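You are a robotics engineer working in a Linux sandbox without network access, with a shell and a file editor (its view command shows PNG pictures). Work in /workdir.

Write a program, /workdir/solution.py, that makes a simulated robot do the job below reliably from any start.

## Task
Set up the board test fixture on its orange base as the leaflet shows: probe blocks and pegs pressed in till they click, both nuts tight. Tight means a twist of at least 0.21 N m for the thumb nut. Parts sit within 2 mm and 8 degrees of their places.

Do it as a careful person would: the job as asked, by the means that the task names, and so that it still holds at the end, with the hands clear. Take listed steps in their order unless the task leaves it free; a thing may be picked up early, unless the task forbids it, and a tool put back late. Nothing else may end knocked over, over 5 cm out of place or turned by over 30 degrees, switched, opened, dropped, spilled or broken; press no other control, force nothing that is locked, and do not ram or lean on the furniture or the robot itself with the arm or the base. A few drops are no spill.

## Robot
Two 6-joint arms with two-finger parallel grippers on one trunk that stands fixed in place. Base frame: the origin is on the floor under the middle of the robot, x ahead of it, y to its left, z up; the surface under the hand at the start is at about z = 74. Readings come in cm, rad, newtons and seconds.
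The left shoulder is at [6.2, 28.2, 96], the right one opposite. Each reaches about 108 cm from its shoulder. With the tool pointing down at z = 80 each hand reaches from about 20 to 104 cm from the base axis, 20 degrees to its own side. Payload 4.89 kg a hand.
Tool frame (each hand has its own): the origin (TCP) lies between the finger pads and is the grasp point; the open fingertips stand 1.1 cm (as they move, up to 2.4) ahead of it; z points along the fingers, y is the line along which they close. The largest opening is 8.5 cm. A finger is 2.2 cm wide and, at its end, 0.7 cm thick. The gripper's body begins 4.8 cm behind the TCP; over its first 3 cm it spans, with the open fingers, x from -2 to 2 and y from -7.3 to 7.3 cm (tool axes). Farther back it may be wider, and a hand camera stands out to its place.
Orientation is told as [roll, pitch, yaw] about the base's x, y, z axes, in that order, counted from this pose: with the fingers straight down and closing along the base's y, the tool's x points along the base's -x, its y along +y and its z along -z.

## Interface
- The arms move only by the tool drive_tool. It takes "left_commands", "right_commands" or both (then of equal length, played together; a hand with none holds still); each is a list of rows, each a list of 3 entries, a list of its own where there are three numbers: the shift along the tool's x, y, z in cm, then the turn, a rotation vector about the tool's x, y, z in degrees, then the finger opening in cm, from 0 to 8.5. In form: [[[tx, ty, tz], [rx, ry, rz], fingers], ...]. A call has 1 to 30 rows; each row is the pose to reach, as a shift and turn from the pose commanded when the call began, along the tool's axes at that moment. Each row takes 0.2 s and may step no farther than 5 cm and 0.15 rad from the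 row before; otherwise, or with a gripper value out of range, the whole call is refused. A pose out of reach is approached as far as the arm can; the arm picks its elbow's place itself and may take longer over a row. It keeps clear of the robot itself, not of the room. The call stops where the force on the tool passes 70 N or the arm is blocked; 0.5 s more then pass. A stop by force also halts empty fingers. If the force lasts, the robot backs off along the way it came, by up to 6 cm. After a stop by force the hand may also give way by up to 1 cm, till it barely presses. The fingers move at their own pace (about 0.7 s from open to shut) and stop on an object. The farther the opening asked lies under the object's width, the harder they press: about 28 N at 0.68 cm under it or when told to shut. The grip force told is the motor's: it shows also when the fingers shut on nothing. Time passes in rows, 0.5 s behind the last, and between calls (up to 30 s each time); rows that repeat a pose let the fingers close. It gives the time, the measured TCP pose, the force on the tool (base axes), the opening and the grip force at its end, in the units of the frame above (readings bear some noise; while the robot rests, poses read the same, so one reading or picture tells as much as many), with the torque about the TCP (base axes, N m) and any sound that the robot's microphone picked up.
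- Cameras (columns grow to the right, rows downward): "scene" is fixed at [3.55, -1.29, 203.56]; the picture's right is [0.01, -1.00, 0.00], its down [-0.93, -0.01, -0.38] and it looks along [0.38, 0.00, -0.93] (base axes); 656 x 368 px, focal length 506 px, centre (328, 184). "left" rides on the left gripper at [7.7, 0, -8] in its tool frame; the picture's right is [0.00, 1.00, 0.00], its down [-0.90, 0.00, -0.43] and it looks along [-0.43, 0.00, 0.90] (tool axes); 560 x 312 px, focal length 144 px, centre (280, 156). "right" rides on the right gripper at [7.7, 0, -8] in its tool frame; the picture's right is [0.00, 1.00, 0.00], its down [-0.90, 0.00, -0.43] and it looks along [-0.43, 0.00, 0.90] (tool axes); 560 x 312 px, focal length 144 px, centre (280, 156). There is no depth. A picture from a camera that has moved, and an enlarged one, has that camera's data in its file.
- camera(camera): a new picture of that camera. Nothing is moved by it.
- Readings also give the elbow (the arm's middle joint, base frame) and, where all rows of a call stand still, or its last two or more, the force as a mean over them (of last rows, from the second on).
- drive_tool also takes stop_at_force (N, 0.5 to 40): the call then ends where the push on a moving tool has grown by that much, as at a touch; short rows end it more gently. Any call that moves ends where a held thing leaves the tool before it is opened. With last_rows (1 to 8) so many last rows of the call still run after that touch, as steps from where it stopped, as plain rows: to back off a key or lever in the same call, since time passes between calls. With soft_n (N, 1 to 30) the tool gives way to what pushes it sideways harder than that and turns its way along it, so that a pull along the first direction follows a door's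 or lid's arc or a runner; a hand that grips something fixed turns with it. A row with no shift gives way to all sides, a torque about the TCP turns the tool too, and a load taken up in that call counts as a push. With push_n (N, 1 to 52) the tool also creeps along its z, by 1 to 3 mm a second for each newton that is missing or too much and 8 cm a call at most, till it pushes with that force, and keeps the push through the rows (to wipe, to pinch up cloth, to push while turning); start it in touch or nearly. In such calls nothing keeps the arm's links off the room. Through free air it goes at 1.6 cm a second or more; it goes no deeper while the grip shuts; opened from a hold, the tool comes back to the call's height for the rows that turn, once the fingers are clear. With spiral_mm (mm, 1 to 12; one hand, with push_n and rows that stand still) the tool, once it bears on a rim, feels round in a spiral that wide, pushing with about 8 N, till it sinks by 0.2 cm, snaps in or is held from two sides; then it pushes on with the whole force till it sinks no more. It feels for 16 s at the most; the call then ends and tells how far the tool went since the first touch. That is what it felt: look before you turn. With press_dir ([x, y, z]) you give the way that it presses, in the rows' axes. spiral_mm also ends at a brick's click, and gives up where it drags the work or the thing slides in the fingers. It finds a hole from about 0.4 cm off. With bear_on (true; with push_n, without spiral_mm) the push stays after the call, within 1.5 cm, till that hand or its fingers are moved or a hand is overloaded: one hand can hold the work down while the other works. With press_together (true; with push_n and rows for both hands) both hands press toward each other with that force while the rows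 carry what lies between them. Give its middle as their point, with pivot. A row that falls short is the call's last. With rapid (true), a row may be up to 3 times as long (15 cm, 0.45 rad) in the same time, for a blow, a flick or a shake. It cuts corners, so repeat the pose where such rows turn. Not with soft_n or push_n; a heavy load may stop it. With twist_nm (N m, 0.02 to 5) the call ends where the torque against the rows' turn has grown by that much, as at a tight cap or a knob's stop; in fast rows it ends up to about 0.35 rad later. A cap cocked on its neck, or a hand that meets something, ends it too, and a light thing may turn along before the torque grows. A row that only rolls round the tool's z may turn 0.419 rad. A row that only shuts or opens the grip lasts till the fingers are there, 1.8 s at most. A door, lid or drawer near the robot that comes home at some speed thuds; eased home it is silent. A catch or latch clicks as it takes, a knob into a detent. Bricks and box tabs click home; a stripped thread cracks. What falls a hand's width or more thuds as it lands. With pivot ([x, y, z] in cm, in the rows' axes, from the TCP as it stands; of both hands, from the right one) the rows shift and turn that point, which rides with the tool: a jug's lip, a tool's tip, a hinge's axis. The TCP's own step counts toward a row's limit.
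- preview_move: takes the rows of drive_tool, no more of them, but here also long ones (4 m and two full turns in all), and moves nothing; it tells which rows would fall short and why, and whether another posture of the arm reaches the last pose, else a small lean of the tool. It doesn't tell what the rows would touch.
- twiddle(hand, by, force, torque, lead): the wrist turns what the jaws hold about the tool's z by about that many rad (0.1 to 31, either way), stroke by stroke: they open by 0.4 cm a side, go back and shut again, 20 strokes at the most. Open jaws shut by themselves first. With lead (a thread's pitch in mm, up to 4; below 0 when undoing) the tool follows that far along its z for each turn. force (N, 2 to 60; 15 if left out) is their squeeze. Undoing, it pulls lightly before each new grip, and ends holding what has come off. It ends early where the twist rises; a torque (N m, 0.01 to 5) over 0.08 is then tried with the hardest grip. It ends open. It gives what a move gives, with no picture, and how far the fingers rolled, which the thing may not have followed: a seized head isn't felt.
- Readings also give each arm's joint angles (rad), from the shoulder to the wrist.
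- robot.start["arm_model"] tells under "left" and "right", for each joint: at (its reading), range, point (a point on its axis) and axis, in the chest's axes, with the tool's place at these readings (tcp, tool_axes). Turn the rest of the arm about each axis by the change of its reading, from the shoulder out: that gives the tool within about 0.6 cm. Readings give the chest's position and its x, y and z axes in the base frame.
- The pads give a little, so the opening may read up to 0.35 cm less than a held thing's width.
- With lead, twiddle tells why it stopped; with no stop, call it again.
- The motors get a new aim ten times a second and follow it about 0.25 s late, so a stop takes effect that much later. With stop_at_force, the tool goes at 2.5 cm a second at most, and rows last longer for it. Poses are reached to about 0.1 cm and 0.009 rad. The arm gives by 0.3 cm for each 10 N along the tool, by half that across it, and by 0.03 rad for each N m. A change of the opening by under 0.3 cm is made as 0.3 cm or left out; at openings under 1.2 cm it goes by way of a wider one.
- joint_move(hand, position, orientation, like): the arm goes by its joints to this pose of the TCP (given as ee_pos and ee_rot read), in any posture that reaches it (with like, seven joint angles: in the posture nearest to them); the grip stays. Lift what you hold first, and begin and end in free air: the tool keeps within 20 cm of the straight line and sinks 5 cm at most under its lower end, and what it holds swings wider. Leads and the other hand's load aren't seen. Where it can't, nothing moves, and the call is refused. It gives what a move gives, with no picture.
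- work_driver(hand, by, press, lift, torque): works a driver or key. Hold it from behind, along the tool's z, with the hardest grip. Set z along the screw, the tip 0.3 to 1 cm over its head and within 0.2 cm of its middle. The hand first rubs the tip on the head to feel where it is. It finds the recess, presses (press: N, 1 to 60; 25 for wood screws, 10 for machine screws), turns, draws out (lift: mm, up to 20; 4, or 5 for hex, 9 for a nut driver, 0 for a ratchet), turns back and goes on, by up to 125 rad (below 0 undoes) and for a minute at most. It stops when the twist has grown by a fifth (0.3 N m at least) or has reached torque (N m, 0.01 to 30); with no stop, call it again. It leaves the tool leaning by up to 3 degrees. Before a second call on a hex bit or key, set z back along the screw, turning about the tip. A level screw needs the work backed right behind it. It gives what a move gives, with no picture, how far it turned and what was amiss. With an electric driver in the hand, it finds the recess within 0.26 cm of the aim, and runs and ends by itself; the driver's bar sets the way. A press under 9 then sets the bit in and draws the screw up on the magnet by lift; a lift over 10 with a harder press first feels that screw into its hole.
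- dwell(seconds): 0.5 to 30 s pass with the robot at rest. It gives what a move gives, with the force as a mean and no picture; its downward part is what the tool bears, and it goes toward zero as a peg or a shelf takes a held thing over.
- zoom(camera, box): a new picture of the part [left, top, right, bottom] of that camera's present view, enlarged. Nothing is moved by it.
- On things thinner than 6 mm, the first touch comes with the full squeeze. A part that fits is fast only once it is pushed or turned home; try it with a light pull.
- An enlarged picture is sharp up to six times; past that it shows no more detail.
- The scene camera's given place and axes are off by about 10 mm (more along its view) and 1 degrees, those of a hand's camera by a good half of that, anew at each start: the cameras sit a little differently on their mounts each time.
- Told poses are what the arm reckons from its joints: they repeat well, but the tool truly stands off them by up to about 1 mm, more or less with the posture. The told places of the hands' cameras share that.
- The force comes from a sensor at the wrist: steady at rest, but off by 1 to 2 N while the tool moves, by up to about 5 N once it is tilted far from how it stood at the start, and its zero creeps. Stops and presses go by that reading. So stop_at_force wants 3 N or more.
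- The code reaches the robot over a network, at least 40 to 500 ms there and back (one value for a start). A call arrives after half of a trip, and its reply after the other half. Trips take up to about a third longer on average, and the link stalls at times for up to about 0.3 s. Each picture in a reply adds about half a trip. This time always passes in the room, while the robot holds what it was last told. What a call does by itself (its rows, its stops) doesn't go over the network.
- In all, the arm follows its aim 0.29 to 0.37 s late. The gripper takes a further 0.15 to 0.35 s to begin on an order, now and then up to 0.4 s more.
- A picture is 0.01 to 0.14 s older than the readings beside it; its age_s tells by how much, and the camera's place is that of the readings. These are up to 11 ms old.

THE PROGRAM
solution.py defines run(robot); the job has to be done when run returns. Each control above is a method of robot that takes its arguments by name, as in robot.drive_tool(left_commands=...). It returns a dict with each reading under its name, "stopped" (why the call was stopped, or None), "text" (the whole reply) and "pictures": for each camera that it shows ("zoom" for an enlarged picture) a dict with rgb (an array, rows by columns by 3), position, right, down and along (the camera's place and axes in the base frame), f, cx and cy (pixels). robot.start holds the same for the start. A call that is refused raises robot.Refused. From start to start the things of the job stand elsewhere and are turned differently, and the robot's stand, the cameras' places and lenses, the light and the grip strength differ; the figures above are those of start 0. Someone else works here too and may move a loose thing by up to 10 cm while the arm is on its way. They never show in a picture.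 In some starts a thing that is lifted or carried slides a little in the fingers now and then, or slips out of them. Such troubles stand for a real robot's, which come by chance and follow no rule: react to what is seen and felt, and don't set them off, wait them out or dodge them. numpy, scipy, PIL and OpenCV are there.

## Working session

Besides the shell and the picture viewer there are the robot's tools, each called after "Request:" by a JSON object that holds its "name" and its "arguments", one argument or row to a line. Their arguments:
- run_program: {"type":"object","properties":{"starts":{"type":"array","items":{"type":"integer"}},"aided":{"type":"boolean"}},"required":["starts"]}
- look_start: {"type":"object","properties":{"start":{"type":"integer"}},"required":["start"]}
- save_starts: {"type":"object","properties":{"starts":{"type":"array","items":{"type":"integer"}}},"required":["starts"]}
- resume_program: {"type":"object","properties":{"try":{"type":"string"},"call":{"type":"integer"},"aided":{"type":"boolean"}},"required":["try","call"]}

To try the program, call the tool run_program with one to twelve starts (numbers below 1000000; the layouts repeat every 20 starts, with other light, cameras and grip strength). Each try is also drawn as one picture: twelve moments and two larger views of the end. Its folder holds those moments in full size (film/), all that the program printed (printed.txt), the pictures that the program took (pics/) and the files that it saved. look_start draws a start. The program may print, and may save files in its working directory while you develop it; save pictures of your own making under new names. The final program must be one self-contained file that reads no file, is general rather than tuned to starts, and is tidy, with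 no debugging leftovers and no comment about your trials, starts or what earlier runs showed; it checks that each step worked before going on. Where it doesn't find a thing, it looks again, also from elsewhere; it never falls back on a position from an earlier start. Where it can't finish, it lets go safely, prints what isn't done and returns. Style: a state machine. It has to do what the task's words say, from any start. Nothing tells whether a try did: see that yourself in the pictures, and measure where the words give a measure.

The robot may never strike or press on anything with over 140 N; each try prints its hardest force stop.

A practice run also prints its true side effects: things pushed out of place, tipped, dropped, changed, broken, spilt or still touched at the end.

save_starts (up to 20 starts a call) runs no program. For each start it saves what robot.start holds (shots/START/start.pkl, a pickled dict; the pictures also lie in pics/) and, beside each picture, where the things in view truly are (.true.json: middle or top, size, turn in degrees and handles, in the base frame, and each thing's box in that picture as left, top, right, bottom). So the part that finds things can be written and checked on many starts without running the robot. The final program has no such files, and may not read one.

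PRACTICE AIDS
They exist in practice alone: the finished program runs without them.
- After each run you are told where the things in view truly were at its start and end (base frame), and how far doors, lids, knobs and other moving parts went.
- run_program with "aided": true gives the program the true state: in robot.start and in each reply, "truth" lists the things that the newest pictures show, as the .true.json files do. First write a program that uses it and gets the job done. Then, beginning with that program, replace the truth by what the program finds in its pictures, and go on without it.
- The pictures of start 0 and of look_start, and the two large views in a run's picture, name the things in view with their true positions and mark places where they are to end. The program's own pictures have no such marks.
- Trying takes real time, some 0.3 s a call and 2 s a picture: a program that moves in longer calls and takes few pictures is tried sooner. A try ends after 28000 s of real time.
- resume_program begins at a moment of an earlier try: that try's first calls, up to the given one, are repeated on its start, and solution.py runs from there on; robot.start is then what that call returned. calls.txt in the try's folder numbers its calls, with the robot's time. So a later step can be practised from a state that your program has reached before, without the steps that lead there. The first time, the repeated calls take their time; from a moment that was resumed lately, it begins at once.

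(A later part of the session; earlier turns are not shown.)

```bash
cd /workdir && cat src/00_head.py src/10_parts.py
```

```text
"""Sets up the board test fixture in the order of its leaflet.

Lengths are in cm, angles in rad, and poses are 4 x 4 matrices in the robot's base frame.
A part's own z points up when the part stands as it does in the finished fixture.
"""
import collections
import copy
import enum
import functools
import itertools
import math

import cv2
import numpy as np
from scipy import fft
from scipy.optimize import least_squares
from scipy.spatial.transform import Rotation

# ---------------------------------------------------------------- geometry

UP = np.array([0.0, 0.0, 1.0])
FINGERS_DOWN = np.diag([-1.0, 1.0, -1.0])
PI = math.pi
rad = math.radians
norm = np.linalg.norm


def unit(v):
    v = np.asarray(v, float)
    return v / np.maximum(norm(v, axis=-1, keepdims=True), 1e-12)


def wrap(angle):
    return (angle + PI) % (2 * PI) - PI


def turn(vector):
    return cv2.Rodrigues(np.asarray(vector, float))[0]


def turn_vector(R):
    return Rotation.from_matrix(R).as_rotvec()


def turn_z(angle):
    c, s = math.cos(angle), math.sin(angle)
    return np.array([[c, -s, 0.0], [s, c, 0.0], [0.0, 0.0, 1.0]])


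def turn_onto(a, b):
    """The shortest turn that takes direction a to direction b."""
    a, b = unit(a), unit(b)
    axis = np.cross(a, b)
    return turn(unit(axis) * math.atan2(norm(axis), a @ b))


def angle_between(a, b):
    return math.acos(float(np.clip(unit(a) @ unit(b), -1, 1)))


def pose(p=(0, 0, 0), R=None):
    T = np.eye(4)
    T[:3, 3] = p
    if R is not None:
        T[:3, :3] = R
    return T


def flat(x, y, z, yaw=0.0):
    return pose((x, y, z), turn_z(yaw))


def inverse(T):
    R = T[:3, :3].T
    return pose(-R @ T[:3, 3], R)


def carry(T, points):
    return np.asarray(points, float) @ T[:3, :3].T + T[:3, 3]


def shifted(T, shift):
    return pose(T[:3, 3] + shift, T[:3, :3])


def yaw_of(T):
    return math.atan2(T[1, 0], T[0, 0])


def tilt_of(T):
    return angle_between(T[:3, 2], UP)


def heading(angle):
    return np.array([math.cos(angle), math.sin(angle), 0.0])


def gap(A, B):
    return float(norm(A[:3, 3] - B[:3, 3]))


def hand_turn(yaw, lean=(0.0, 0.0)):
    """Tool axes for fingers down, turned by yaw and then leant about a level rotation vector."""
    return turn((lean[0], lean[1], 0.0)) @ turn_z(yaw) @ FINGERS_DOWN


def yaw_and_lean(R):
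    lean = turn_onto(-UP, R[:, 2])
    return yaw_of(lean.T @ R @ FINGERS_DOWN), turn_vector(lean)[:2]


class Solid:
    """A box, or a cylinder along its z, given by its middle and half sizes."""

    def __init__(self, T, half, is_round=False):
        self.T, self.half, self.is_round = T, np.array(half, float), is_round
        self.reach = float(norm(self.half))

    def moved(self, T):
        return Solid(T @ self.T, self.half, self.is_round)

    def corners(self):
        return carry(self.T, np.array(list(itertools.product((-1, 1), repeat=3))) * self.half)

    def distance(self, points):
        q = (points - self.T[:3, 3]) @ self.T[:3, :3]
        if self.is_round:
            d = np.stack([np.hypot(q[..., 0], q[..., 1]) - self.half[0], np.abs(q[..., 2]) - self.half[2]], -1)
        else:
            d = np.abs(q) - self.half
        return norm(np.maximum(d, 0), axis=-1) + np.minimum(d.max(-1), 0)

    def hides(self, points, eye, shrink=0.03):
        """Which points lie behind this solid as seen from the eye."""
        R, half = self.T[:3, :3], self.half - shrink
        o = (eye - self.T[:3, 3]) @ R
        d = (points - eye) @ R
        d = np.where(np.abs(d) < 1e-9, 1e-9, d)
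        a, b = (-half - o) / d, (half - o) / d
        enter, leave = np.minimum(a, b).max(1), np.maximum(a, b).min(1)
        if self.is_round:
            aa, bb = (d[:, :2] ** 2).sum(1), d[:, :2] @ o[:2]
            root = bb ** 2 - aa * (o[:2] @ o[:2] - half[0] ** 2)
            span = np.sqrt(np.maximum(root, 0))
            enter, leave = np.maximum(enter, (-bb - span) / aa), np.minimum(leave, (-bb + span) / aa)
        return (enter < leave) & (enter < 1) & (leave > 0)


def box(x, y, half_x, half_y, z0, z1):
    return Solid(pose((x, y, (z0 + z1) / 2)), (half_x, half_y, (z1 - z0) / 2))


def rod(x, y, radius, z0, z1):
    return Solid(pose((x, y, (z0 + z1) / 2)), (radius, radius, (z1 - z0) / 2), True)


def moved(solids, T):
    return [s.moved(T) for s in solids]


def clearance(balls, solids, limit=5.0):
    """The least distance from balls (rows of x, y, z, radius) to solids, at most the limit."""
    centres, radii = balls[:, :3], balls[:, 3]
    low, high = (centres - radii[:, None]).min(0), (centres + radii[:, None]).max(0)
    least = limit
    for solid in solids:
        middle = solid.T[:3, 3]
        if norm(middle - np.clip(middle, low, high)) - solid.reach < least:
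            least = min(least, float((solid.distance(centres) - radii).min()))
    return least


def carry_balls(T, balls):
    return np.c_[carry(T, balls[:, :3]), balls[:, 3]]


def lowest(T, balls):
    return float((carry(T, balls[:, :3])[:, 2] - balls[:, 3]).min())

# ---------------------------------------------------------------- the parts' shapes

def ring(x, y, radius, z, count=20):
    a = np.arange(count) * 2 * PI / count
    return np.c_[x + radius * np.cos(a), y + radius * np.sin(a), 0 * a + z, -np.sin(a), np.cos(a), 0 * a]


def line(a, b, step=0.3):
    a, b = np.array(a, float), np.array(b, float)
    count = max(3, round(norm(b - a) / step))
    s = (np.arange(count)[:, None] + 1) / (count + 1)
    return np.c_[a + s * (b - a), np.tile(unit(b - a), (count, 1))]


def frame(x, y, half_x, half_y, z, step=0.3):
    corners = [(x + i * half_x, y + j * half_y, z) for i, j in ((1, 1), (-1, 1), (-1, -1), (1, -1))]
    return np.vstack([line(corners[k - 1], corners[k], step) for k in range(4)])


class Shape:
    """Solids for clearance and hiding; edges (point and tangent) and round flanks for fitting."""

    def __init__(self, solids, edges, flanks=()):
        self.solids, self.edges, self.flanks = solids, np.vstack(edges), flanks
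        self.corners = np.vstack([solid.corners() for solid in solids])
        self.middle = (self.corners.min(0) + self.corners.max(0)) / 2

    def outline(self, eye):
        """The edges that show to an eye given in the shape's own frame."""
        edges = [self.edges]
        away, bearing = math.hypot(eye[0], eye[1]), math.atan2(eye[1], eye[0])
        for radius, z0, z1 in self.flanks:
            if away > 2 * radius:
                for side in (-1, 1):
                    x, y, _ = radius * heading(bearing + side * math.acos(radius / away))
                    edges.append(line((x, y, z0), (x, y, z1), 0.2)[:, :] * [1, 1, 1, side, side, side])
        edges = np.vstack(edges)
        for solid in self.solids:
            edges = edges[~solid.hides(edges[:, :3], eye)]
        return edges


def corners(x, y):
    return [(i * x, j * y) for i in (-1, 1) for j in (-1, 1)]


TABLE_Z = 74.0
BASE_HEIGHT, TRAY_HEIGHT, PLATE_HEIGHT, BRIDGE_REST = 3.2, 3.9, 0.8, 2.8
SLOTS = {"red": (-3.3, 0.8), "yellow": (-1.1, -0.8), "blue": (1.1, 0.8), "green": (3.3, -0.8)}
POST_HOLES = corners(6.0, 2.1)
STUDS = [(-9.2, 0.0), (9.2, 0.0)]
PEG_HOLES = corners(4.0, 1.6)
PADS = [((i - 3.5) * 1.36, j * 1.68) for i in range(8) for j in (-1, 0, 1) if j or abs(i - 3.5) > 1]
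TRAY_ROWS = [(i - 1.5) * 4.6 for i in range(4)]
TRAY_PITCH = 4.5
STUD_TOP, POST_HEIGHT, SLEEVE_LENGTH, BRIDGE_THICK, BOARD_THICK, NUT_THICK = 8.0, 2.4, 5.2, 1.0, 0.2, 1.4

# Origins: the middle of the top face for the base, tray, plate, board, bridge, sleeve, nut and peg;
# the middle of the shoulder that they stand on for the block and post.
BASE = Shape([box(0, 0, 11, 6, -BASE_HEIGHT, 0), box(-8.6, -4.8, 1.5, 0.9, 0, 1.8)]
             + [rod(x, y, 0.4, 0, STUD_TOP) for x, y in STUDS],
             [frame(0, 0, 11, 6, 0, 0.8)] + [frame(x, y, 0.9, 1.5, 0, 0.45) for x, y in SLOTS.values()]
             + [ring(x, y, 0.39, 0, 10) for x, y in POST_HOLES])
TRAY = Shape([box(0, 0, 9.25, 6.75, -TRAY_HEIGHT, 0)],
             [frame(0, 0, 9.25, 6.75, 0, 0.6)] + [ring(x, TRAY_PITCH, 0.36, 0, 10) for x in TRAY_ROWS])
PLATE = Shape([box(0, 0, 5.5, 6, -PLATE_HEIGHT, 0)] + [rod(2.6, y, 0.3, 0, 1.8) for y in (-3, 3)],
              [frame(0, 0, 5.5, 6, 0, 0.6)])
BLOCK = Shape([box(0, 0, 0.65, 1.2, 0, 1.8), box(0, 0, 0.22, 0.66, -0.9, 0), box(0, 0, 0.1, 0.9, 1.8, 2.4)],
              [frame(0, 0, 0.64, 1.19, 1.8, 0.15), frame(0, 0, 0.64, 1.19, 0, 0.3), frame(0, 0, 0.22, 0.65, -0.9)]
              + [line((x, y, 0), (x, y, 1.8), 0.25) for x, y in corners(0.64, 1.19)]
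              + [line((x, y, -0.9), (x, y, 0)) for x, y in corners(0.22, 0.65)])
POST = Shape([rod(0, 0, 0.65, 0, POST_HEIGHT), rod(0, 0, 0.3, -1.1, 0), rod(0, 0, 0.2, POST_HEIGHT, 3.3)],
             [ring(0, 0, 0.63, POST_HEIGHT, 32), ring(0, 0, 0.64, 0, 16)],
             [(0.65, 0, POST_HEIGHT), (0.3, -1.0, 0), (0.2, POST_HEIGHT, 3.0)])
BOARD = Shape([box(0, 0, 6.8, 2.8, -BOARD_THICK, 0), box(0, 0, 1.3, 0.9, 0, 1.3), box(5.9, 0, 0.6, 0.9, 0, 0.7)],
              [frame(0, 0, 6.8, 2.8, 0, 0.6)] + [ring(x, y, 0.28, 0, 8) for x, y in PADS]
              + [ring(x, y, 0.26, 0, 8) for x, y in POST_HOLES])
SLEEVE = Shape([rod(0, 0, 0.9, -SLEEVE_LENGTH, 0)],
               [ring(0, 0, 0.9, z, 28) for z in (0, -SLEEVE_LENGTH)]
               + [ring(0, 0, 0.44, z, 16) for z in (0, -SLEEVE_LENGTH)], [(0.9, -SLEEVE_LENGTH, 0)])
BRIDGE = Shape([box(0, 0, 10.6, 2.6, -BRIDGE_THICK, 0)],
               [frame(0, 0, 10.6, 2.58, 0, 0.6)] + [ring(x, y, 0.47, 0, 16) for x, y in STUDS]
               + [ring(x, y, 0.34, 0, 12) for x, y in PEG_HOLES])
NUT = Shape([rod(0, 0, 1.4, -1.0, 0), rod(0, 0, 0.9, -NUT_THICK, -1.0)],
            [ring(0, 0, 1.39, z, 40) for z in (0, -1.0)] + [ring(0, 0, 0.45, z, 20) for z in (0, -NUT_THICK)]
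            + [ring(0, 0, 0.89, -NUT_THICK, 32)], [(1.39, -1.0, 0)])
PEG = Shape([rod(0, 0, 0.7, -1.4, 0), rod(0, 0, 0.28, -5.0, -1.4)],
            [ring(0, 0, 0.68, 0, 20), ring(0, 0, 0.68, -1.4, 20), ring(0, 0, 0.26, -5.0, 12),
             ring(0, 0, 0.27, -4.65, 12)], [(0.7, -1.4, 0), (0.28, -4.6, -1.4)])


def lying(height, tilt=90):
    return pose((0, 0, height), turn((0, -rad(tilt), 0)))


def raised(height):
    return pose((0, 0, height))


def angles(span, step):
    return np.radians(np.arange(0, span, step))


class Kind:
    """A sort of thing: its shape, the ways it rests, its colours, and where the fingers take it.

    rests: a pose over the ground with the yaws worth trying, the usual one first.
    marks: a colour with points inside the thing that show it.
    grips: turns about its z, each with the width between the fingers and the half depth across them.
    grip_z: the TCP's height for a grip from above; waist: the height gripped when it lies.
    twins: poses in which it looks and works the same.
    pinches: further grips for tight places when it lies: height, turn from across it, width, depth past its axis.
    """

    def __init__(self, name, shape, rests, marks, grips=(), grip_z=0.0, waist=None, twins=(), pinches=()):
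        self.name, self.shape, self.rests, self.grips, self.pinches = name, shape, rests, grips, pinches
        self.marks = [(colour, np.array(points, float)) for colour, points in marks]
        self.grip_z, self.waist, self.twins = grip_z, waist, [np.eye(4), *twins]
        self.is_round = shape.solids[0].is_round


def all_round(width):
    return [(yaw, width, width / 2) for yaw in angles(360, 15)]


def end_for_end(length):
    return pose((0, 0, -length), turn((PI, 0, 0)))


HALF_TURN = pose(R=turn_z(PI))
BASE_KIND = Kind("base", BASE, [(raised(BASE_HEIGHT), angles(360, 3))],
                 [("orange", [(x, y, 0) for x in (-4, 0, 4, 8.6) for y in (-4.8, 4.8)]),
                  ("dark", [(-9.6, -4.8, 1), (-7.6, -4.8, 1)])])
TRAY_KIND = Kind("tray", TRAY, [(raised(TRAY_HEIGHT), angles(360, 3))],
                 [("cream", [(x, y, 0) for x in (-4.6, 0, 4.6) for y in (2.3, 5.8)])])
PLATE_KIND = Kind("plate", PLATE, [(raised(PLATE_HEIGHT), angles(360, 3))],
                  [("slate", [(x, y, 0) for x, y in corners(4, 4.5)]), ("dark", [(2.6, -3, 0.8), (2.6, 3, 0.8)])])
BLOCK_KINDS = {colour: Kind(colour + " block", BLOCK,
                            [(raised(0), angles(180, 10)), (lying(0.65), angles(360, 10)),
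                             (lying(1.2) @ pose(R=turn_z(PI / 2)), angles(360, 10))],
                            [(colour, [(0, y, z) for y in (-0.6, 0.6) for z in (0.5, 1.3)] + [(0, 0, -0.5)])],
                            [(k * PI / 2, *((1.3, 1.2) if k % 2 else (2.4, 0.65))) for k in range(4)], 2.75, 1.25,
                            [HALF_TURN])
               for colour in SLOTS}
POST_KIND = Kind("post", POST, [(raised(0), [0]), (lying(0.65), angles(360, 7.5))],
                 [("not dark", [(0, 0, 0.1), (0, 0, 1.2)])], all_round(1.3), 3.2, 1.7,
                 pinches=[(1.1, PI / 2, 4.4, 0.5)])
BOARD_KIND = Kind("board", BOARD, [(raised(BOARD_THICK), angles(180, 3)), (raised(2.0), angles(180, 3))],
                  [("green", [(-5.9, 0, 0), (-3.4, 0.8, 0), (2.7, -0.8, 0)]), ("white", [(5.9, 0, 0.6)])],
                  [(0, 1.8, 0), (PI, 1.8, 0)], 2.75)
SLEEVE_KIND = Kind("sleeve", SLEEVE, [(raised(SLEEVE_LENGTH), [0]), (lying(0.9), angles(180, 7.5))],
                   [("cream", [(0, 0, -2), (0, 0, -3), (0, 0, -4)])], all_round(1.8), -0.3, -1.1,
                   [end_for_end(SLEEVE_LENGTH)], [(-2.6, PI / 2, 5.2, 0.75), (-2.6, 0, 1.8, 0.75)])
BRIDGE_KIND = Kind("bridge", BRIDGE, [(raised(BRIDGE_REST), angles(180, 2)), (raised(BRIDGE_THICK), angles(180, 2))],
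                   [("white", [(x, 0, 0) for x in (-6.5, -2, 2, 6.5)])], [(0, 5.2, 0), (PI, 5.2, 0)], 1.15,
                   twins=[HALF_TURN])
NUT_KIND = Kind("nut", NUT, [(raised(NUT_THICK), [0]), (lying(1.4), angles(360, 10)), (end_for_end(0), [0])],
                [("yellow", [(x, y, -0.5) for x, y in corners(0.65, 0.65)])],
                [(yaw, 2.8, 0.8) for yaw in angles(360, 15)], 1.2, -0.2)
PEG_KIND = Kind("peg", PEG, [(lying(0.866, 83), angles(360, 7.5))],
                [("dark", [(0, 0, -0.4), (0, 0, -1.0)]), ("dark", [(0, 0, -2.2), (0, 0, -3.4)]), ("reddish", [(0, 0, -4.8)])],
                all_round(1.4), 1.25, -0.7,
                pinches=[(-2.5, PI / 2 + skew, 5.05, 0.42) for skew in (0, -0.25, 0.25)] + [(-3.1, 0, 0.56, 0.35)])


def fingertip(width):
    """How far the fingertips stand ahead of the TCP at this opening."""
    return math.sqrt(32.66 - (width / 2 - 0.55) ** 2) - 3.29


def hand_solids(width):
    """The fingers and palm in the tool frame, for telling what they hide."""
    tip, y = fingertip(width), width / 2
    solids = [box(0, 0, 2.2, 7.4, -12, -4.7)]
    for side in (-1, 1):
        solids += [box(0, side * (y + 0.35), 1.2, 0.42, tip - 3.8, tip + 0.08),
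                   box(0, side * (y + 1.0), 1.2, 0.45, tip - 3.8, tip - 0.55),
                   box(0, side * (y + 2.0), 2.0, 2.1, -5.0, tip - 3.5)]
    return solids


@functools.lru_cache(None)
def hand_balls(width):
    """The whole hand with its camera as balls in the tool frame, for clearance."""
    tip, y = fingertip(width), width / 2
    half = [(x, y + dy, tip, 0.0) for x in (-1.1, -0.55, 0, 0.55, 1.1) for dy in (0, 0.65)]
    half += [(x, y + 0.33, tip - dz, 0.35) for x in (-0.8, 0, 0.8) for dz in (0.35, 0.9, 1.5, 2.1, 2.8, 3.5)]
    half += [(x, y + 0.95, tip - dz, 0.42) for x in (-0.7, 0, 0.7) for dz in (1.1, 1.7, 2.3, 2.9, 3.5)]
    for s in np.linspace(0, 1, 5):
        half += [(x, (y + 2.1) * (1 - s) + 5.9 * s, (tip - 5.0) * (1 - s) + (tip - 9.6) * s, 1.05)
                 for x in (-0.6, 0.6)]
        half += [(x, (y + 0.75) * (1 - s) + 1.4 * s, (tip - 4.5) * (1 - s) - 7.5 * s, 0.85) for x in (-1.2, 0, 1.2)]
    half += [(0, 1.2, -6.9, 2.2), (0, 3.0, -9.0, 2.0), (-4.0, 0.7, -9.2, 1.8), (-4.0, 0.7, -11.0, 1.8)]
    half += [(x, 0.7, z, 1.15) for x, z in ((8.3, -9.1), (7.4, -9.7), (8.9, -10.5), (7.9, -11.0))]
    half = np.array(half)
    body = [(0, 0, z, 4.0) for z in (-11.5, -14.5, -17.5, -21.0)] + [(5.5, 0, -11.0, 1.2)]
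    return np.vstack([half, half * [1, -1, 1, 1], body])
```

```bash
cd /workdir && cat src/40_arm.py src/45_plan.py
```

```text
# ---------------------------------------------------------------- the arms

TRUNK = box(-9.5, 0, 20, 60, 0, 106)


class Trouble(Exception):
    """A step did not go as meant."""


def read_pose(reply, side):
    return pose(reply[side + "_ee_pos"], Rotation.from_euler("xyz", reply[side + "_ee_rot"]).as_matrix() @ FINGERS_DOWN)


class Arm:
    """One arm with its hand and camera."""

    def __init__(self, robot, side):
        start = robot.start
        self.robot, self.side, self.lens = robot, side, Lens()
        self.load = None  # the held part, at its pose in the tool frame
        self.clicks = 0
        self.inward = 1 if side == "right" else -1
        self.parking = pose((38, -50 * self.inward, 104), hand_turn(0))
        self.keep_out = [TRUNK, box(13, 51 * self.inward, 33, 30, 84, 160)]  # the second holds the other arm, parked
        model = start["arm_model"][side]
        points = np.array(model["point"], float)
        self.root = points[0] + start["chest position"]
        self.ranges = np.array(model["range"], float)[[0, 1, 3, 4, 5, 6]]
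        axis, tool_z = np.array(model["axis"][1]), np.array(model["tool_axes"][2])
        in_plane = points - np.outer(points @ axis, axis)
        self.upper, self.fore = norm(in_plane[3] - in_plane[1]), norm(in_plane[4] - in_plane[3])
        self.aside = abs((points[5] - points[0]) @ axis)
        self.ahead = abs((points[6] - points[5]) @ model["axis"][5])
        self.length = (np.array(model["tcp"]) - points[5]) @ tool_z
        self.note(start)
        self.aim, self.opening = self.T, min(self.width, 8.5)
        first = View(start["pictures"][side], self.lens)
        self.mount, self.wide = inverse(self.T) @ first.told, first

    def note(self, reply):
        side = self.side
        self.reply, self.T = reply, read_pose(reply, side)
        self.width, self.squeeze = reply[side + "_width"], reply[side + "_grasp_force"]
        self.force = np.array(reply.get(side + "_mean force", reply[side + "_wrist_force"]), float)
        self.clicks += "snap" in reply.get("text", "")

    # kinematics

    def posture(self, T):
        """The pan angle, the least room to a joint limit, and the wrist as balls; None out of reach."""
        z, s = T[:3, 2], self.inward
        wrist = T[:3, 3] - self.length * z
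        d = wrist - self.root
        away = math.hypot(d[0], d[1])
        if away < self.aside + 8:
            return None
        pan = math.atan2(d[1], d[0]) - s * math.asin(self.aside / away)
        e, n = heading(pan), heading(pan + PI / 2)
        ze, zn = z @ e, z @ n
        if abs(zn) > 0.93:
            return None
        link = unit(-z[2] * e + ze * UP)
        knee = wrist - self.ahead * link
        a, h = (knee - self.root) @ e, knee[2] - self.root[2]
        cosine = (a * a + h * h - self.upper ** 2 - self.fore ** 2) / (2 * self.upper * self.fore)
        if abs(cosine) > 0.97:
            return None
        elbow = math.acos(cosine)
        lift = math.atan2(a, h) - math.atan2(self.fore * math.sin(elbow), self.upper + self.fore * cosine)
        bend = lift + elbow + math.atan2(link[2], link @ e)
        roll = math.atan2(link @ T[:3, 1], -link @ T[:3, 0])
        angles = np.array([pan, lift, elbow, bend, math.acos(zn), roll])
        room = min((angles - self.ranges[:, 0]).min(), (self.ranges[:, 1] - angles).min())
        outer = knee - s * self.aside * n
        joint = self.root + self.upper * (math.sin(lift) * e + math.cos(lift) * UP)
        balls = [np.r_[c, 5.2] for c in (wrist, wrist - 2 * z, (wrist + knee) / 2, knee, knee - 2 * link,
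                                         (knee + outer) / 2, outer, outer - 2 * s * n)]
        balls += [np.r_[outer + k * (joint - outer), 4.5] for k in (0.2, 0.4, 0.6)]
        return pan, room, np.array(balls), roll

    def within_reach(self, T):
        """The pose, drawn back toward the shoulder as far as needed."""
        back = unit((self.root - T[:3, 3]) * (1, 1, 0))
        poses = (shifted(T, k * back) for k in range(25))
        return next((one for one in poses if self.posture(one) is not None), T)

    def unwound(self, T):
        """The pose's yaw, counted on as the last joint counts it, and its lean."""
        yaw, lean = yaw_and_lean(T[:3, :3])
        posture = self.posture(T)
        near = 0.0 if posture is None else posture[0] - posture[3]
        return near + wrap(yaw - near), lean

    def between(self, A, B, speed=1.0):
        """Poses from A to B, one for each row, that never wind the last joint past its end."""
        (yaw0, lean0), (yaw1, lean1) = self.unwound(A), self.unwound(B)
        leaning = norm(lean1 - lean0)
        roll_only = gap(A, B) < 0.01 and leaning < 0.002
        count = max(1, math.ceil(max(gap(A, B) / 4.6, (abs(yaw1 - yaw0) + leaning) / (0.4 if roll_only else 0.14))
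                                 / speed))
        return [pose(A[:3, 3] + s * (B[:3, 3] - A[:3, 3]), hand_turn(yaw0 + s * (yaw1 - yaw0), lean0 + s * (lean1 - lean0)))
                for s in np.arange(1, count + 1) / count]

    def path(self, goals, speed=1.0):
        """The rows' poses through the goals, with a pause at each corner."""
        poses = [self.aim]
        for goal in goals:
            poses += self.between(poses[-1], goal, speed) + [goal]
        return poses[1:-1]

    # motion

    def rows(self, poses, opening):
        steps = [inverse(self.aim) @ T for T in poses]
        return [[step[:3, 3].tolist(), np.degrees(turn_vector(step[:3, :3])).tolist(), float(np.clip(opening, 0, 8.5))]
                for step in steps]

    def drive(self, poses, opening=None, **options):
        """Runs through the poses; gives why the arm was stopped, or None."""
        opening = self.opening if opening is None else opening
        while poses:
            some = list(itertools.takewhile(lambda T: norm(turn_vector(self.aim[:3, :3].T @ T[:3, :3])) < 2.7, poses[:30]))
            poses = poses[len(some):]
            reply = self.robot.drive_tool(**{self.side + "_commands": self.rows(some, opening)}, **options)
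            self.note(reply)
            self.opening, self.aim = opening, some[-1]
            if reply["stopped"] or options.keys() & {"push_n", "soft_n"}:
                self.aim = self.T
            if reply["stopped"]:
                return reply["stopped"]
        return None

    def go(self, *goals, opening=None, speed=1.0):
        """Moves through free air."""
        stopped = self.drive(self.path(goals, speed), opening)
        if stopped:
            raise Trouble(f"the {self.side} arm was stopped: {stopped}")
        self.reckon()
        if gap(self.T, goals[-1]) > 1.5:
            raise Trouble(f"the {self.side} arm fell short of its aim")

    def reckon(self):
        """Draws the reckoned command toward the measured pose, which only scatters about the true command."""
        off = inverse(self.aim) @ self.T
        shift, spin = off[:3, 3], turn_vector(off[:3, :3])
        self.aim = self.aim @ pose(shift * (1 if norm(shift) > 0.15 else 0.35), turn(spin * (1 if norm(spin) > 0.01 else 0.35)))

    def settle(self, T, speed=1.0):
        """Moves to a pose and takes out what it missed it by."""
        for _ in range(3):
            self.go(T, speed=speed)
            if norm((self.T - T)[:2, 3]) < 0.06 and gap(self.T, T) < 0.1:
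                break

    def grip(self, opening):
        return self.drive([self.aim], opening)

    def lower(self, z, levels, force):
        """Goes straight down to z or till the force is met, slowly near these levels."""
        heights = [self.aim[2, 3]]
        while heights[-1] > z:
            near = min(abs(heights[-1] - 0.2 - level) for level in levels) < 0.9
            heights.append(max(z, heights[-1] - (0.13 if near else 0.45)))
        return self.drive([shifted(self.aim, (h - heights[0]) * UP) for h in heights[1:]], stop_at_force=force)

    def feel_round(self, push):
        """Presses down and feels round in a spiral for a hole."""
        self.drive([self.aim] * 2, push_n=push, spiral_mm=4, press_dir=(self.aim[:3, :3].T @ -UP).tolist())

    def twiddle(self, **options):
        self.note(self.robot.twiddle(hand=self.side, **options))
        self.aim, self.opening = self.T, min(self.width, 8.5)

    # seeing

    def camera_at(self, T):
        return T @ self.mount @ self.lens.offset

    def viewpoint(self, point, R, distance, above=0.2):
        """The tool pose with these axes from which the camera sees the point just above its middle."""
        C = R @ self.mount[:3, :3]
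        return pose(point - distance * (C @ unit((0, -above, 1))) - R @ self.mount[:3, 3], R)

    def look(self, points=None, at_load=False):
        """A picture, enlarged as far as these points allow."""
        size = self.wide.size
        zoom = 1.0
        if points is not None:
            uv = self.wide.project(np.atleast_2d(points), self.camera_at(self.T))
            low, high = np.clip(uv.min(0), 0, size), np.clip(uv.max(0), 0, size)
            zoom = min(6.0, (size / np.maximum(high - low, 1)).min())
        if zoom < 1.1:
            picture = self.robot.camera(camera=self.side)["pictures"][self.side]
        else:
            span = np.ceil(size / zoom)
            corner = np.clip(np.round((low + high - span) / 2), 0, size - span)
            window = [int(v) for v in np.r_[corner, corner + span]]
            picture = self.robot.zoom(camera=self.side, box=window)["pictures"]["zoom"]
        view = View(picture, self.lens)
        view.tool = view.told @ inverse(self.mount)
        view.screens = moved(hand_solids(self.width) + (self.load.solids if self.load and not at_load else []), view.tool)
        return view


def around(point, radius):
    """Six points that span a ball."""
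    return np.asarray(point, float) + radius * np.vstack([np.eye(3), -np.eye(3)])


def go_together(goals):
    """Moves both arms through free air at once; goals maps each arm to its pose."""
    paths = {arm: arm.path([goal]) for arm, goal in goals.items()}
    count = max(len(path) for path in paths.values())
    for k in range(0, count, 20):
        some = {arm: (path + [path[-1]] * (count - len(path)))[k:k + 20] for arm, path in paths.items()}
        robot = next(iter(goals)).robot
        reply = robot.drive_tool(**{arm.side + "_commands": arm.rows(poses, arm.opening) for arm, poses in some.items()})
        for arm, poses in some.items():
            arm.note(reply)
            arm.aim = arm.T if reply["stopped"] else poses[-1]
            arm.reckon()
        if reply["stopped"]:
            raise Trouble(f"the arms were stopped: {reply['stopped']}")


# ---------------------------------------------------------------- planning

ENOUGH, AMPLE = 0.22, 0.6  # clearances: one that will do, and one beyond which more is no better
HOVER = 3.6  # how far behind the grip the hand stops to look
LIFT = 1.6  # how far a part is drawn up slowly
ABOVE = 0.8  # how far over its seat a part is lined up


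class Seat:
    """Where a part goes. The part meets it at entry above its place, and may be let go slack above it."""

    def __init__(self, T, floor, entry=0.0, slack=0.0, final=False):
        self.T, self.floor, self.entry, self.slack, self.final = T, floor, entry, slack, final


class Grip:
    """A way to take a thing that rests at T: G is the tool's pose in the thing's frame."""

    def __init__(self, thing, T, G, width, tilt):
        self.thing, self.T, self.G, self.width, self.tilt = thing, T, G, width, tilt
        self.tool = T @ G
        self.arm, self.opening, self.room, self.cost = None, None, 0.0, 0.0

    def load(self):
        return Thing(self.thing.kind, inverse(self.G))

    def follow(self, change):
        """Goes along with a change of the thing's pose."""
        self.T, self.tool = change @ self.T, change @ self.tool


def lies(kind, T):
    return kind.waist is not None and tilt_of(T) > rad(35)


def righting_grips(nut):
    """Slanting grips on a nut that lies upside down, by which it can be stood on its rim."""
    for spin, (roll, side), tilt in itertools.product(angles(360, 15), ((0, 1), (PI, -1)), (rad(120), rad(135))):
        R = turn_z(roll) @ FINGERS_DOWN @ turn((0, side * tilt, 0))
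        edge = -np.sign(R[0, 0]) * R[:, 0]
        corner = np.array([max(0.0, -2.2 * edge[0] - 1.25), 0, -0.13])
        yield Grip(nut, nut.T @ flat(0, 0, 0, spin), pose(corner + 1.1 * edge - fingertip(2.8) * R[:, 2], R), 2.8, tilt)


def grips(thing):
    """The grips that suit how a thing rests: from above, or with a corner of the pads where it lies."""
    kind = thing.kind
    if kind is NUT_KIND and tilt_of(thing.T) > rad(145):
        yield from righting_grips(thing)
        return
    for T in [thing.T @ twin for twin in kind.twins if twin is not HALF_TURN]:
        if not lies(kind, T):
            for roll, width, _ in kind.grips:
                yield Grip(thing, T, pose((0, 0, kind.grip_z), turn_z(roll) @ FINGERS_DOWN), width, 0.0)
            continue
        if kind.is_round:
            T = T @ pose(R=turn_z(math.atan2(T[2, 1], T[2, 0])))
        for (z, across, width, depth), roll, shift in itertools.product(kind.pinches, (0, PI), (0, -0.4, 0.4, -0.75, 0.75)):
            R = turn_onto((1, 0, 0), T[2, :3]) @ turn((0, -PI / 2, 0)) @ turn_z(across + roll)
            G = pose(z * UP + shift * R[:, 0] + (depth - fingertip(width)) * R[:, 2], R)
            yield Grip(thing, T, G, width, PI + abs(shift))
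        for (roll, width, depth), side, tilt in itertools.product(kind.grips, (1, -1), angles(150, 15)[2:]):
            down = -side * heading(roll)
            R = turn_z(roll) @ FINGERS_DOWN @ turn((0, side * tilt, 0))
            if -T[2, :3] @ down > 0.98 * math.sin(tilt_of(T)) and -T[2, :3] @ R[:, 2] > 0.45:
                edge = R[:, 0] * (1 if R[:, 0] @ down >= 0 else -1)
                slant, depth = max(abs(tilt - PI / 2), 0.01), depth - 0.12
                along = math.copysign(1, edge[2]) * min(1.1, depth / math.tan(2 * slant))
                for shift in (0, -0.7, 0.7) if slant < 0.1 else (0,):
                    corner = depth * down + (kind.waist + along + shift) * UP
                    yield Grip(thing, T, pose(corner - 1.1 * edge - fingertip(width) * R[:, 2], R), width, tilt)


class Planner:
    """Finds grips, placings and routes that keep the hand and arm clear of what is on the bench."""

    def __init__(self, obstacles, least_room):
        self.obstacles, self.least_room, self.known = obstacles, least_room, {}

    def remembered(self, key, T, work):
        key = (key, np.round(T + 1e-4, 2).tobytes())
            self.known[key] = work()

    def room(self, T, *openings):
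        """The hand's clearance at a pose; the table counts only where it is touched."""
        def work():
            balls = np.vstack([hand_balls(opening) for opening in openings])
            if lowest(T, balls) < TABLE_Z + 0.05:
                return -1.0
            return clearance(carry_balls(T, balls), self.obstacles, AMPLE)
        return self.remembered(openings, T, work)

    def ease(self, arm, T):
        """The room to the nearest joint limit; below 0 where the arm can't be there."""
        def work():
            posture = arm.posture(T)
            if posture is None or clearance(posture[2], self.obstacles + arm.keep_out + [TABLE], 1.0) < 0.5:
                return -1.0
            return posture[1] - 0.05
        return self.remembered(arm.side, T, work)

    def strain(self, arm, T, rise):
        """The cost of working at a pose and of rising from it; infinite where the arm can't."""
        ease = min(self.ease(arm, T), self.ease(arm, shifted(T, rise * UP)))
        return math.inf if ease < 0 else 2 * max(0.0, 0.35 - ease)

    def route(self, arm, start, goal, balls, margin=1.0):
        """Corners of the lowest clear way up, across and down; None if there is none."""
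        for z in max(start[2, 3], goal[2, 3]) + np.r_[0:9:1.0, 9:30:3.0]:
            ends = [shifted(T, (z - T[2, 3]) * UP) for T in (start, goal)]
            poses = [ends[0]] + arm.between(*ends, speed=0.4)
            if all(lowest(T, balls) > TABLE_Z + margin and clearance(carry_balls(T, balls), self.obstacles, margin) >= margin
                   for T in poses) and all(self.ease(arm, T) > -0.03 for T in poses[::-2]):
                return [T for T, end in zip(ends, (start, goal)) if gap(T, end) > 0.05] + [goal]
        return None

    def picks(self, thing, arms, tilts=None):
        """The grips that an arm can take, the best first; with tilts, only those at one of them."""
        found = []
        for grip in grips(thing):
            if tilts and not np.isclose(grip.tilt, tilts).any():
                continue
            hover = grip.tool @ raised(-HOVER)
            for play in (2.2, 1.2, 0.8)[grip.width < 4:]:
                room = min(self.room(grip.tool, grip.width + play, grip.width), self.room(hover, grip.width + play))
                if room > AMPLE / 2:
                    break
            if room < self.least_room:
                continue
            for arm in arms:
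                taken = copy.copy(grip)
                taken.arm, taken.opening, taken.room = arm, grip.width + play, room
                taken.cost = (4 * (AMPLE - room) + 0.6 * (play < 1) + 0.3 * (grip.tool[2, 0] < -0.1)
                              + self.strain(arm, grip.tool, 9) + self.strain(arm, hover, 0) + 0.005 * gap(arm.T, grip.tool)
                              + 0.1 * abs(arm.unwound(grip.tool)[0] - arm.unwound(arm.T)[0]))
                if taken.cost < math.inf:
                    found.append(taken)
        return sorted(found, key=lambda one: one.cost)

    def placings(self, arm, start, load, width, seats):
        """For a part held at load: cost, seat, the tool's pose with the part home, and how far short it stays."""
        kind, G = load.kind, inverse(load.T)
        ways = [pose(R=turn_z(a)) for a in angles(360, 15)] if kind.is_round else kind.twins
        fingers, found = hand_balls(width), []
        for seat in seats:
            for way in ways if tilt_of(seat.T) < 0.1 else [np.eye(4)]:
                tool = seat.T @ way @ G
                short = max(0.0, seat.floor + 0.12 - lowest(tool, fingers))
                low = shifted(tool, short * UP)
                if short <= seat.slack + 1e-6 and tool[2, 2] < -0.45:
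                    cost = self.strain(arm, low, seat.entry + 3)
                    room = self.room(low, width, width + 0.8) if cost < math.inf else -1.0
                    if room > self.least_room:
                        cost += 4 * (AMPLE - room) + 0.1 * abs(arm.unwound(tool)[0] - arm.unwound(start)[0])
                        found.append((cost + 0.3 * (tool[2, 0] < -0.1), seat, tool, short))
        return sorted(found, key=lambda one: one[0])

    def transfers(self, picks, seats):
        """Each grip with its best placing, the cheapest first."""
        found = []
        for grip in picks:
            awkward = 1.5 * abs(grip.tilt - PI / 4) if grip.tilt else 0.0
            if len(found) < 6 or grip.cost + awkward < found[5][0]:
                for placing in self.placings(grip.arm, grip.tool, grip.load(), grip.width, seats)[:1]:
                    found = sorted(found + [(grip.cost + awkward + placing[0], grip, placing)], key=lambda one: one[0])
        return found

    def first_with_route(self, transfers):
        for cost, grip, (_, seat, tool, _) in transfers:
            balls = np.vstack([hand_balls(grip.width), grip.load().balls()])
            if self.route(grip.arm, shifted(grip.tool, LIFT * UP), shifted(tool, (seat.entry + ABOVE) * UP), balls):
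                return cost, grip, seat
        return None
```

```bash
cd /workdir && sed -n 1,260p src/50_job.py
```

```text
# ---------------------------------------------------------------- the job

class Step:
    """One part to fit: its place on the base, the level that the fingers must stay over, and how it goes in."""

    def __init__(self, kind, place, floor, entry, push, slack=0.0):
        self.kind, self.place, self.floor = kind, pose(place), floor
        self.entry, self.push, self.slack = entry, push, slack
        self.clicks = kind is PEG_KIND or kind.shape is BLOCK
        self.clicked, self.tight, self.failures, self.relays, self.presses = False, False, 0, 0, 0


def leaflet_steps():
    bridge_top = SLEEVE_LENGTH + BRIDGE_THICK
    return ([Step(BLOCK_KINDS[colour], (x, y, 0), 0, 0.9, 18) for colour, (x, y) in SLOTS.items()]
            + [Step(POST_KIND, (x, y, 0), 0, 1.15, 8, 0.4) for x, y in POST_HOLES]
            + [Step(BOARD_KIND, (0, 0, POST_HEIGHT + BOARD_THICK), 0, 0.9, 5)]
            + [Step(SLEEVE_KIND, (x, y, SLEEVE_LENGTH), 0, STUD_TOP, 6) for x, y in STUDS]
            + [Step(BRIDGE_KIND, (0, 0, bridge_top), 0, STUD_TOP - SLEEVE_LENGTH, 8)]
            + [Step(NUT_KIND, (x, y, bridge_top + NUT_THICK + THREAD), bridge_top, 1.2, 5, 0.3) for x, y in STUDS]
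            + [Step(PEG_KIND, (x, y, bridge_top + 1.4), bridge_top, 3.6, 5, 2.0) for x, y in PEG_HOLES])


THREAD = 0.6  # how far a nut runs down its thread
RUN_DOWN = [(12.0, 0.24)] * 4 + [(5.0, 0.24), (3.0, 0.215), (3.0, 0.215)]  # turns, each with the twist (N m) that ends it
FIRM_TWIST = 0.3
MOST_FAILURES, MOST_MISHAPS, MOST_STATES = 7, 25, 400
State = enum.Enum("State", "CALIBRATE SURVEY CHOOSE LOCATE PICK CARRY SEAT TIGHTEN PRESS CHECK RECOVER SET_DOWN "
                           "FINISH DONE")


class Job:
    """The state machine. Each state is the method of its name and gives the next state."""

    def __init__(self, robot):
        self.robot, self.arms = robot, [Arm(robot, "left"), Arm(robot, "right")]
        self.arm, self.bench, self.steps = self.arms[0], None, leaflet_steps()
        self.grip, self.seat_aim, self.placing, self.left_at = None, None, None, None
        self.surveys, self.mishaps, self.bad_grips = 0, 0, []

    def run(self, state=State.CALIBRATE):
        for count in range(MOST_STATES + 4):
            if (count >= MOST_STATES or self.mishaps > MOST_MISHAPS) and state is not State.SET_DOWN:
                state = State.FINISH
            try:
                state = getattr(self, state.name.lower())()
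            except (Trouble, self.robot.Refused) as trouble:
                self.tell(f"{state.name.lower()}: {trouble}")
                state = self.after_trouble(state)
            if state is State.DONE:
                break
        for step in self.steps:
            print(f"Not done: the {step.kind.name} at {step.place[:2, 3].round(1)} on the base.")

    def after_trouble(self, state):
        self.mishaps += 1
        if state in (State.LOCATE, State.PICK):
            self.bad_grips.append(self.grip.tool)
        return State.DONE if state in (State.SET_DOWN, State.FINISH) else State.RECOVER

    def tell(self, text):
        print(text)

    @property
    def step(self):
        return self.steps[0]

    # moving about

    def planner(self, but=None, bold=False, finished=False):
        """A planner for the bench as it is, or with the fixture finished; a bold one doesn't mind low clutter."""
        obstacles = self.bench.obstacles(but, bold) + [SUPERSTRUCTURE.moved(self.bench.base)] * finished
        return Planner(obstacles, -0.15 if bold else 0.05)

    def hand_and_load(self, opening=None):
        arm = self.arm
        balls = [hand_balls(round(arm.width, 1)), hand_balls(round(arm.width if opening is None else opening, 1))]
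        return np.vstack(balls + ([arm.load.balls()] if arm.load else []))

    def travel(self, goal, opening=None, beside=()):
        """Takes the working hand up, across and down to a pose; beside are further things in the way."""
        planner = self.planner()
        planner.obstacles += [solid for thing in beside for solid in thing.solids]
        corners = planner.route(self.arm, self.arm.aim, goal, self.hand_and_load(opening))
        if corners is None:
            raise Trouble("there is no clear way")
        self.arm.go(*corners, opening=opening)

    def rise(self, arm, z):
        goal = shifted(arm.aim, max(0.0, z - arm.aim[2, 3]) * UP)
        while goal[2, 3] > arm.aim[2, 3] + 0.5 and arm.posture(goal) is None:
            goal = shifted(goal, -UP)
        if goal[2, 3] > arm.aim[2, 3] + 0.5:
            arm.go(goal)

    def take_arm(self, arm):
        """Makes an arm the working one, with the other out of the way."""
        for other in self.arms:
            if other is not arm and gap(other.T, other.parking) > 2:
                self.arm = other
                self.travel(other.parking)
        self.arm = arm

    def glance(self, span, yaw, aside, distance=21.0, but=None, unlike=()):
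        """A picture of some points from above and a little to one side, from elsewhere than the unlike views."""
        arm, middle = self.arm, span.mean(0)
        planner, solids, options = self.planner(), self.bench.solids(but), []
        balls = self.hand_and_load()
        for turned, side, further in itertools.product((0, 0.8, -0.8, 1.6, -1.6), (aside, -aside, 0), (0, 4, 9)):
            R = hand_turn(yaw + turned)
            T = shifted(arm.viewpoint(middle, R, distance + further), side * R[:, 1])
            if planner.ease(arm, T) > 0 and clearance(carry_balls(T, balls), planner.obstacles + [TABLE]) > 1.5:
                eye = arm.camera_at(T)[:3, 3]
                hidden = but is not None and np.any([solid.hides(span, eye) for solid in solids if solid.reach > 3], 0).mean()
                cost = abs(turned) + 0.7 * (side == 0) + 0.1 * further + 3 * hidden + 0.01 * gap(T, arm.T)
                options.append((cost + 3 * sum(norm((eye - view.eye)[:2]) < 6 for view in unlike), T))
        for _, T in sorted(options, key=lambda one: one[0])[:6]:
            corners = planner.route(arm, arm.aim, T, balls)
            if corners:
                arm.go(*corners)
                return arm.look(span)
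        raise Trouble("there is no place to look from")

    # finding the fixture and the parts

    def calibrate(self):
        """Finds the base, and learns from it how each hand's camera sits."""
        base = None
        for x, y in ((54, 22), (44, 30), (62, 16), (54, 22)):
            go_together({arm: pose((x, -y * arm.inward, 103), hand_turn(0)) for arm in self.arms})
            for arm in self.arms:
                for spot in colour_spots(arm.look(), "orange", TABLE_Z + BASE_HEIGHT, 90, 450):
                    base = base if base is not None else find_base(arm.look(around(spot, 11)), TABLE_Z)
            for arm, other in (self.arms, self.arms[::-1]):
                if base is not None and not arm.lens.base_views:
                    base = self.circle_base(arm, other, base)
            if base is not None:
                self.bench = Bench(base)
                return State.SURVEY
        self.tell("The fixture's base was not found.")
        return State.FINISH

    def circle_base(self, arm, other, base):
        views, arm.lens.offset = [], np.eye(4)
        for yaw, lean in ((0, (0, 0.3)), (1.3, (0.2, 0)), (0.6, (0, -0.25)), (-0.6, (0.3, 0)), (-1.3, (-0.25, 0)), (0, (0, 0))):
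            T = arm.within_reach(arm.viewpoint(base[:3, 3], hand_turn(yaw * arm.inward, (lean[0] * arm.inward, lean[1])), 25))
            go_together({arm: T, other: other.parking})
            views.append(arm.look(Thing(BASE_KIND, base).top(0.5)))
        base = calibrate(views, base)
        arm.lens.base_views = views if base is not None else []
        return base

    def survey(self):
        """Looks over the bench with both cameras, from other places each time, and takes stock."""
        grids = (((-23, -10, 4), (31, 11, -11, -31), 99), ((-26, -15, -4, 7), (24, 2, -18, -38), 98),
                 ((-29, -19, -8, 2), (36, 16, -5, -25), 98))
        xs, ys, z = grids[self.surveys % len(grids)]
        x0, y0 = self.bench.base[:2, 3]
        for arm in self.arms:
            self.rise(arm, z)
        views = []
        for k, x in [(1, x) for x in xs] + [(0, x) for x in xs[::-1]]:
            go_together({arm: arm.within_reach(pose((x0 + x + 7.7, y0 + y, z), hand_turn(0)))
                         for arm, y in zip(self.arms, ys[k::2])})
            views += [arm.look(carry(arm.camera_at(arm.T), [(-0.95, -0.8, 1), (0.95, 0.25, 1)])) for arm in self.arms]
        if not self.surveys:
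            for lens in (arm.lens for arm in self.arms):
                own = [view for view in views if view.lens is lens]
                calibrate(lens.base_views + own, self.bench.base)
                balance(own, self.bench.base)
        self.surveys += 1
        held, counts = self.arm.load, collections.Counter(step.kind for step in self.steps)
        self.bench.take_stock(views, counts - collections.Counter([held.kind] if held else []))
        return State.CARRY if held else State.CHOOSE

    # choosing a part and a grip

    def final_seat(self):
        step, bench = self.step, self.bench
        T = bench.base @ step.place
        if step.kind is PEG_KIND:
            bridge = next(part for part in bench.fitted if part.kind is BRIDGE_KIND)
            T = bench.base @ bridge.T @ shifted(step.place, -bridge.T[2, 3] * UP)
        return Seat(T, bench.base[2, 3] + step.floor, step.entry, step.slack, True)

    def tray_seats(self, thing):
        """The tray's empty places in which a part that lies can be stood up."""
        others = [other.middle for other in self.bench.loose if other.kind is not TRAY_KIND]
        return [Seat(T, T[2, 3], self.step.entry, 0.6) for T in self.bench.sockets(thing.kind)
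                if lies(thing.kind, thing.T) and all(norm((other - T[:3, 3])[:2]) > 2 for other in others)]

    def open_seats(self, thing):
        """Places on the bare bench where a part can be laid so that it is well gripped next."""
        kind, planner = thing.kind, self.planner(thing, finished=True)
        up = next(grips(thing)).T[2, :3]
        rests = [rest @ way for rest, _ in kind.rests for way in (np.eye(4), HALF_TURN) if rest[2, 2] > -0.5]
        rest = max(rests, key=lambda one: round(one[2, :3] @ up))
        spots = [np.r_[spot, TABLE_Z] for spot in self.bench.free_spots]
        spots = [spot for spot in spots if clearance(np.r_[spot, 4.0][None], planner.obstacles) > 0]
        seats = []
        for spot in sorted(spots, key=lambda one: norm(one - thing.middle) + norm(one - self.bench.base[:3, 3]))[:90:5]:
            for yaw in angles(360, 45):
                goal = flat(*spot, yaw) @ shifted(rest, -carry(rest, kind.shape.middle) * (1, 1, 0))
                picks = planner.picks(Thing(kind, goal), self.arms, (0, PI / 4))
                if picks and picks[0].room > 0.4 and picks[0].cost < 1.8:
                    seats.append(Seat(goal, TABLE_Z, 0.0, 0.3))
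            if len(seats) >= 8:
                break
        return seats

    def plan(self, things, arms):
        """The best grip on one of the things, with its seat: the final one if it can be, else one on the way."""
        due = things[0].kind is self.step.kind
        sorts = [functools.cache(seats) for seats in (lambda _: [self.final_seat()] * due, self.tray_seats, self.open_seats)]
        for least_room in (ENOUGH, 0.05, -0.15)[:1 + due + (due and self.step.failures > 0)]:
            planners = [self.planner(thing, bold=least_room < 0) for thing in things]
            picks = [[grip for grip in planner.picks(thing, arms) if grip.room >= least_room]
                     for planner, thing in zip(planners, things)]
            for grip in itertools.chain(*picks):
                grip.cost += 4 * max(0.0, SURE - grip.thing.score) + sum(
                    2.0 for tool in self.bad_grips if gap(tool, grip.tool) < 1.5 and norm((tool - grip.tool)[:3, :3]) < 0.6)
            for seats in sorts:
                plans = [planner.first_with_route(planner.transfers(some, seats(some[0].thing)))
                         for planner, some in zip(planners, picks) if some]
                if any(plans):
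                    _, self.grip, self.seat_aim = min(filter(None, plans), key=lambda one: one[0])
                    return True
        return False

    def hemmed_in(self, thing):
        """Whether the finished fixture would leave too little room to take a part where it lies."""
        planner = Planner([solid for other in self.bench.loose if other.kind in (TRAY_KIND, PLATE_KIND) for solid in other.solids]
                          + moved(BASE.solids + [SUPERSTRUCTURE], self.bench.base) + self.bench.clutter, ENOUGH + 0.1)
        return not planner.picks(thing, self.arms)

    def choose(self):
        if not self.steps:
            return State.FINISH
        things, seat = self.bench.all_of(self.step.kind), self.final_seat()
        for thing in things:
            if norm((thing.T - seat.T)[:2, 3]) < 0.6 and abs(thing.T[2, 3] - seat.T[2, 3]) < 1 and tilt_of(thing.T) < 0.1:
                self.bench.loose.remove(thing)
                return State.CHECK
        if self.step.kind in (SLEEVE_KIND, BRIDGE_KIND) and self.step.failures < 3:
            for thing in self.bench.all_of(PEG_KIND):
                if self.hemmed_in(thing) and self.plan([thing], self.arms):
                    return State.LOCATE
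        for some in ([thing for thing in things if thing.score > SURE], [thing for thing in things if thing.score <= SURE]):
            if some and self.plan(some, self.arms):
                return State.LOCATE
        self.tell(f"No {self.step.kind.name} is {'within reach' if things else 'in sight'}; looking again.")
        return self.after_failure(State.SURVEY)

    def after_failure(self, state):
        self.step.failures += 1
        return state if self.step.failures <= MOST_FAILURES else State.FINISH

    def locate(self):
        """Looks at the part from two sides, and ends with the open fingers lined up behind their grip."""
```

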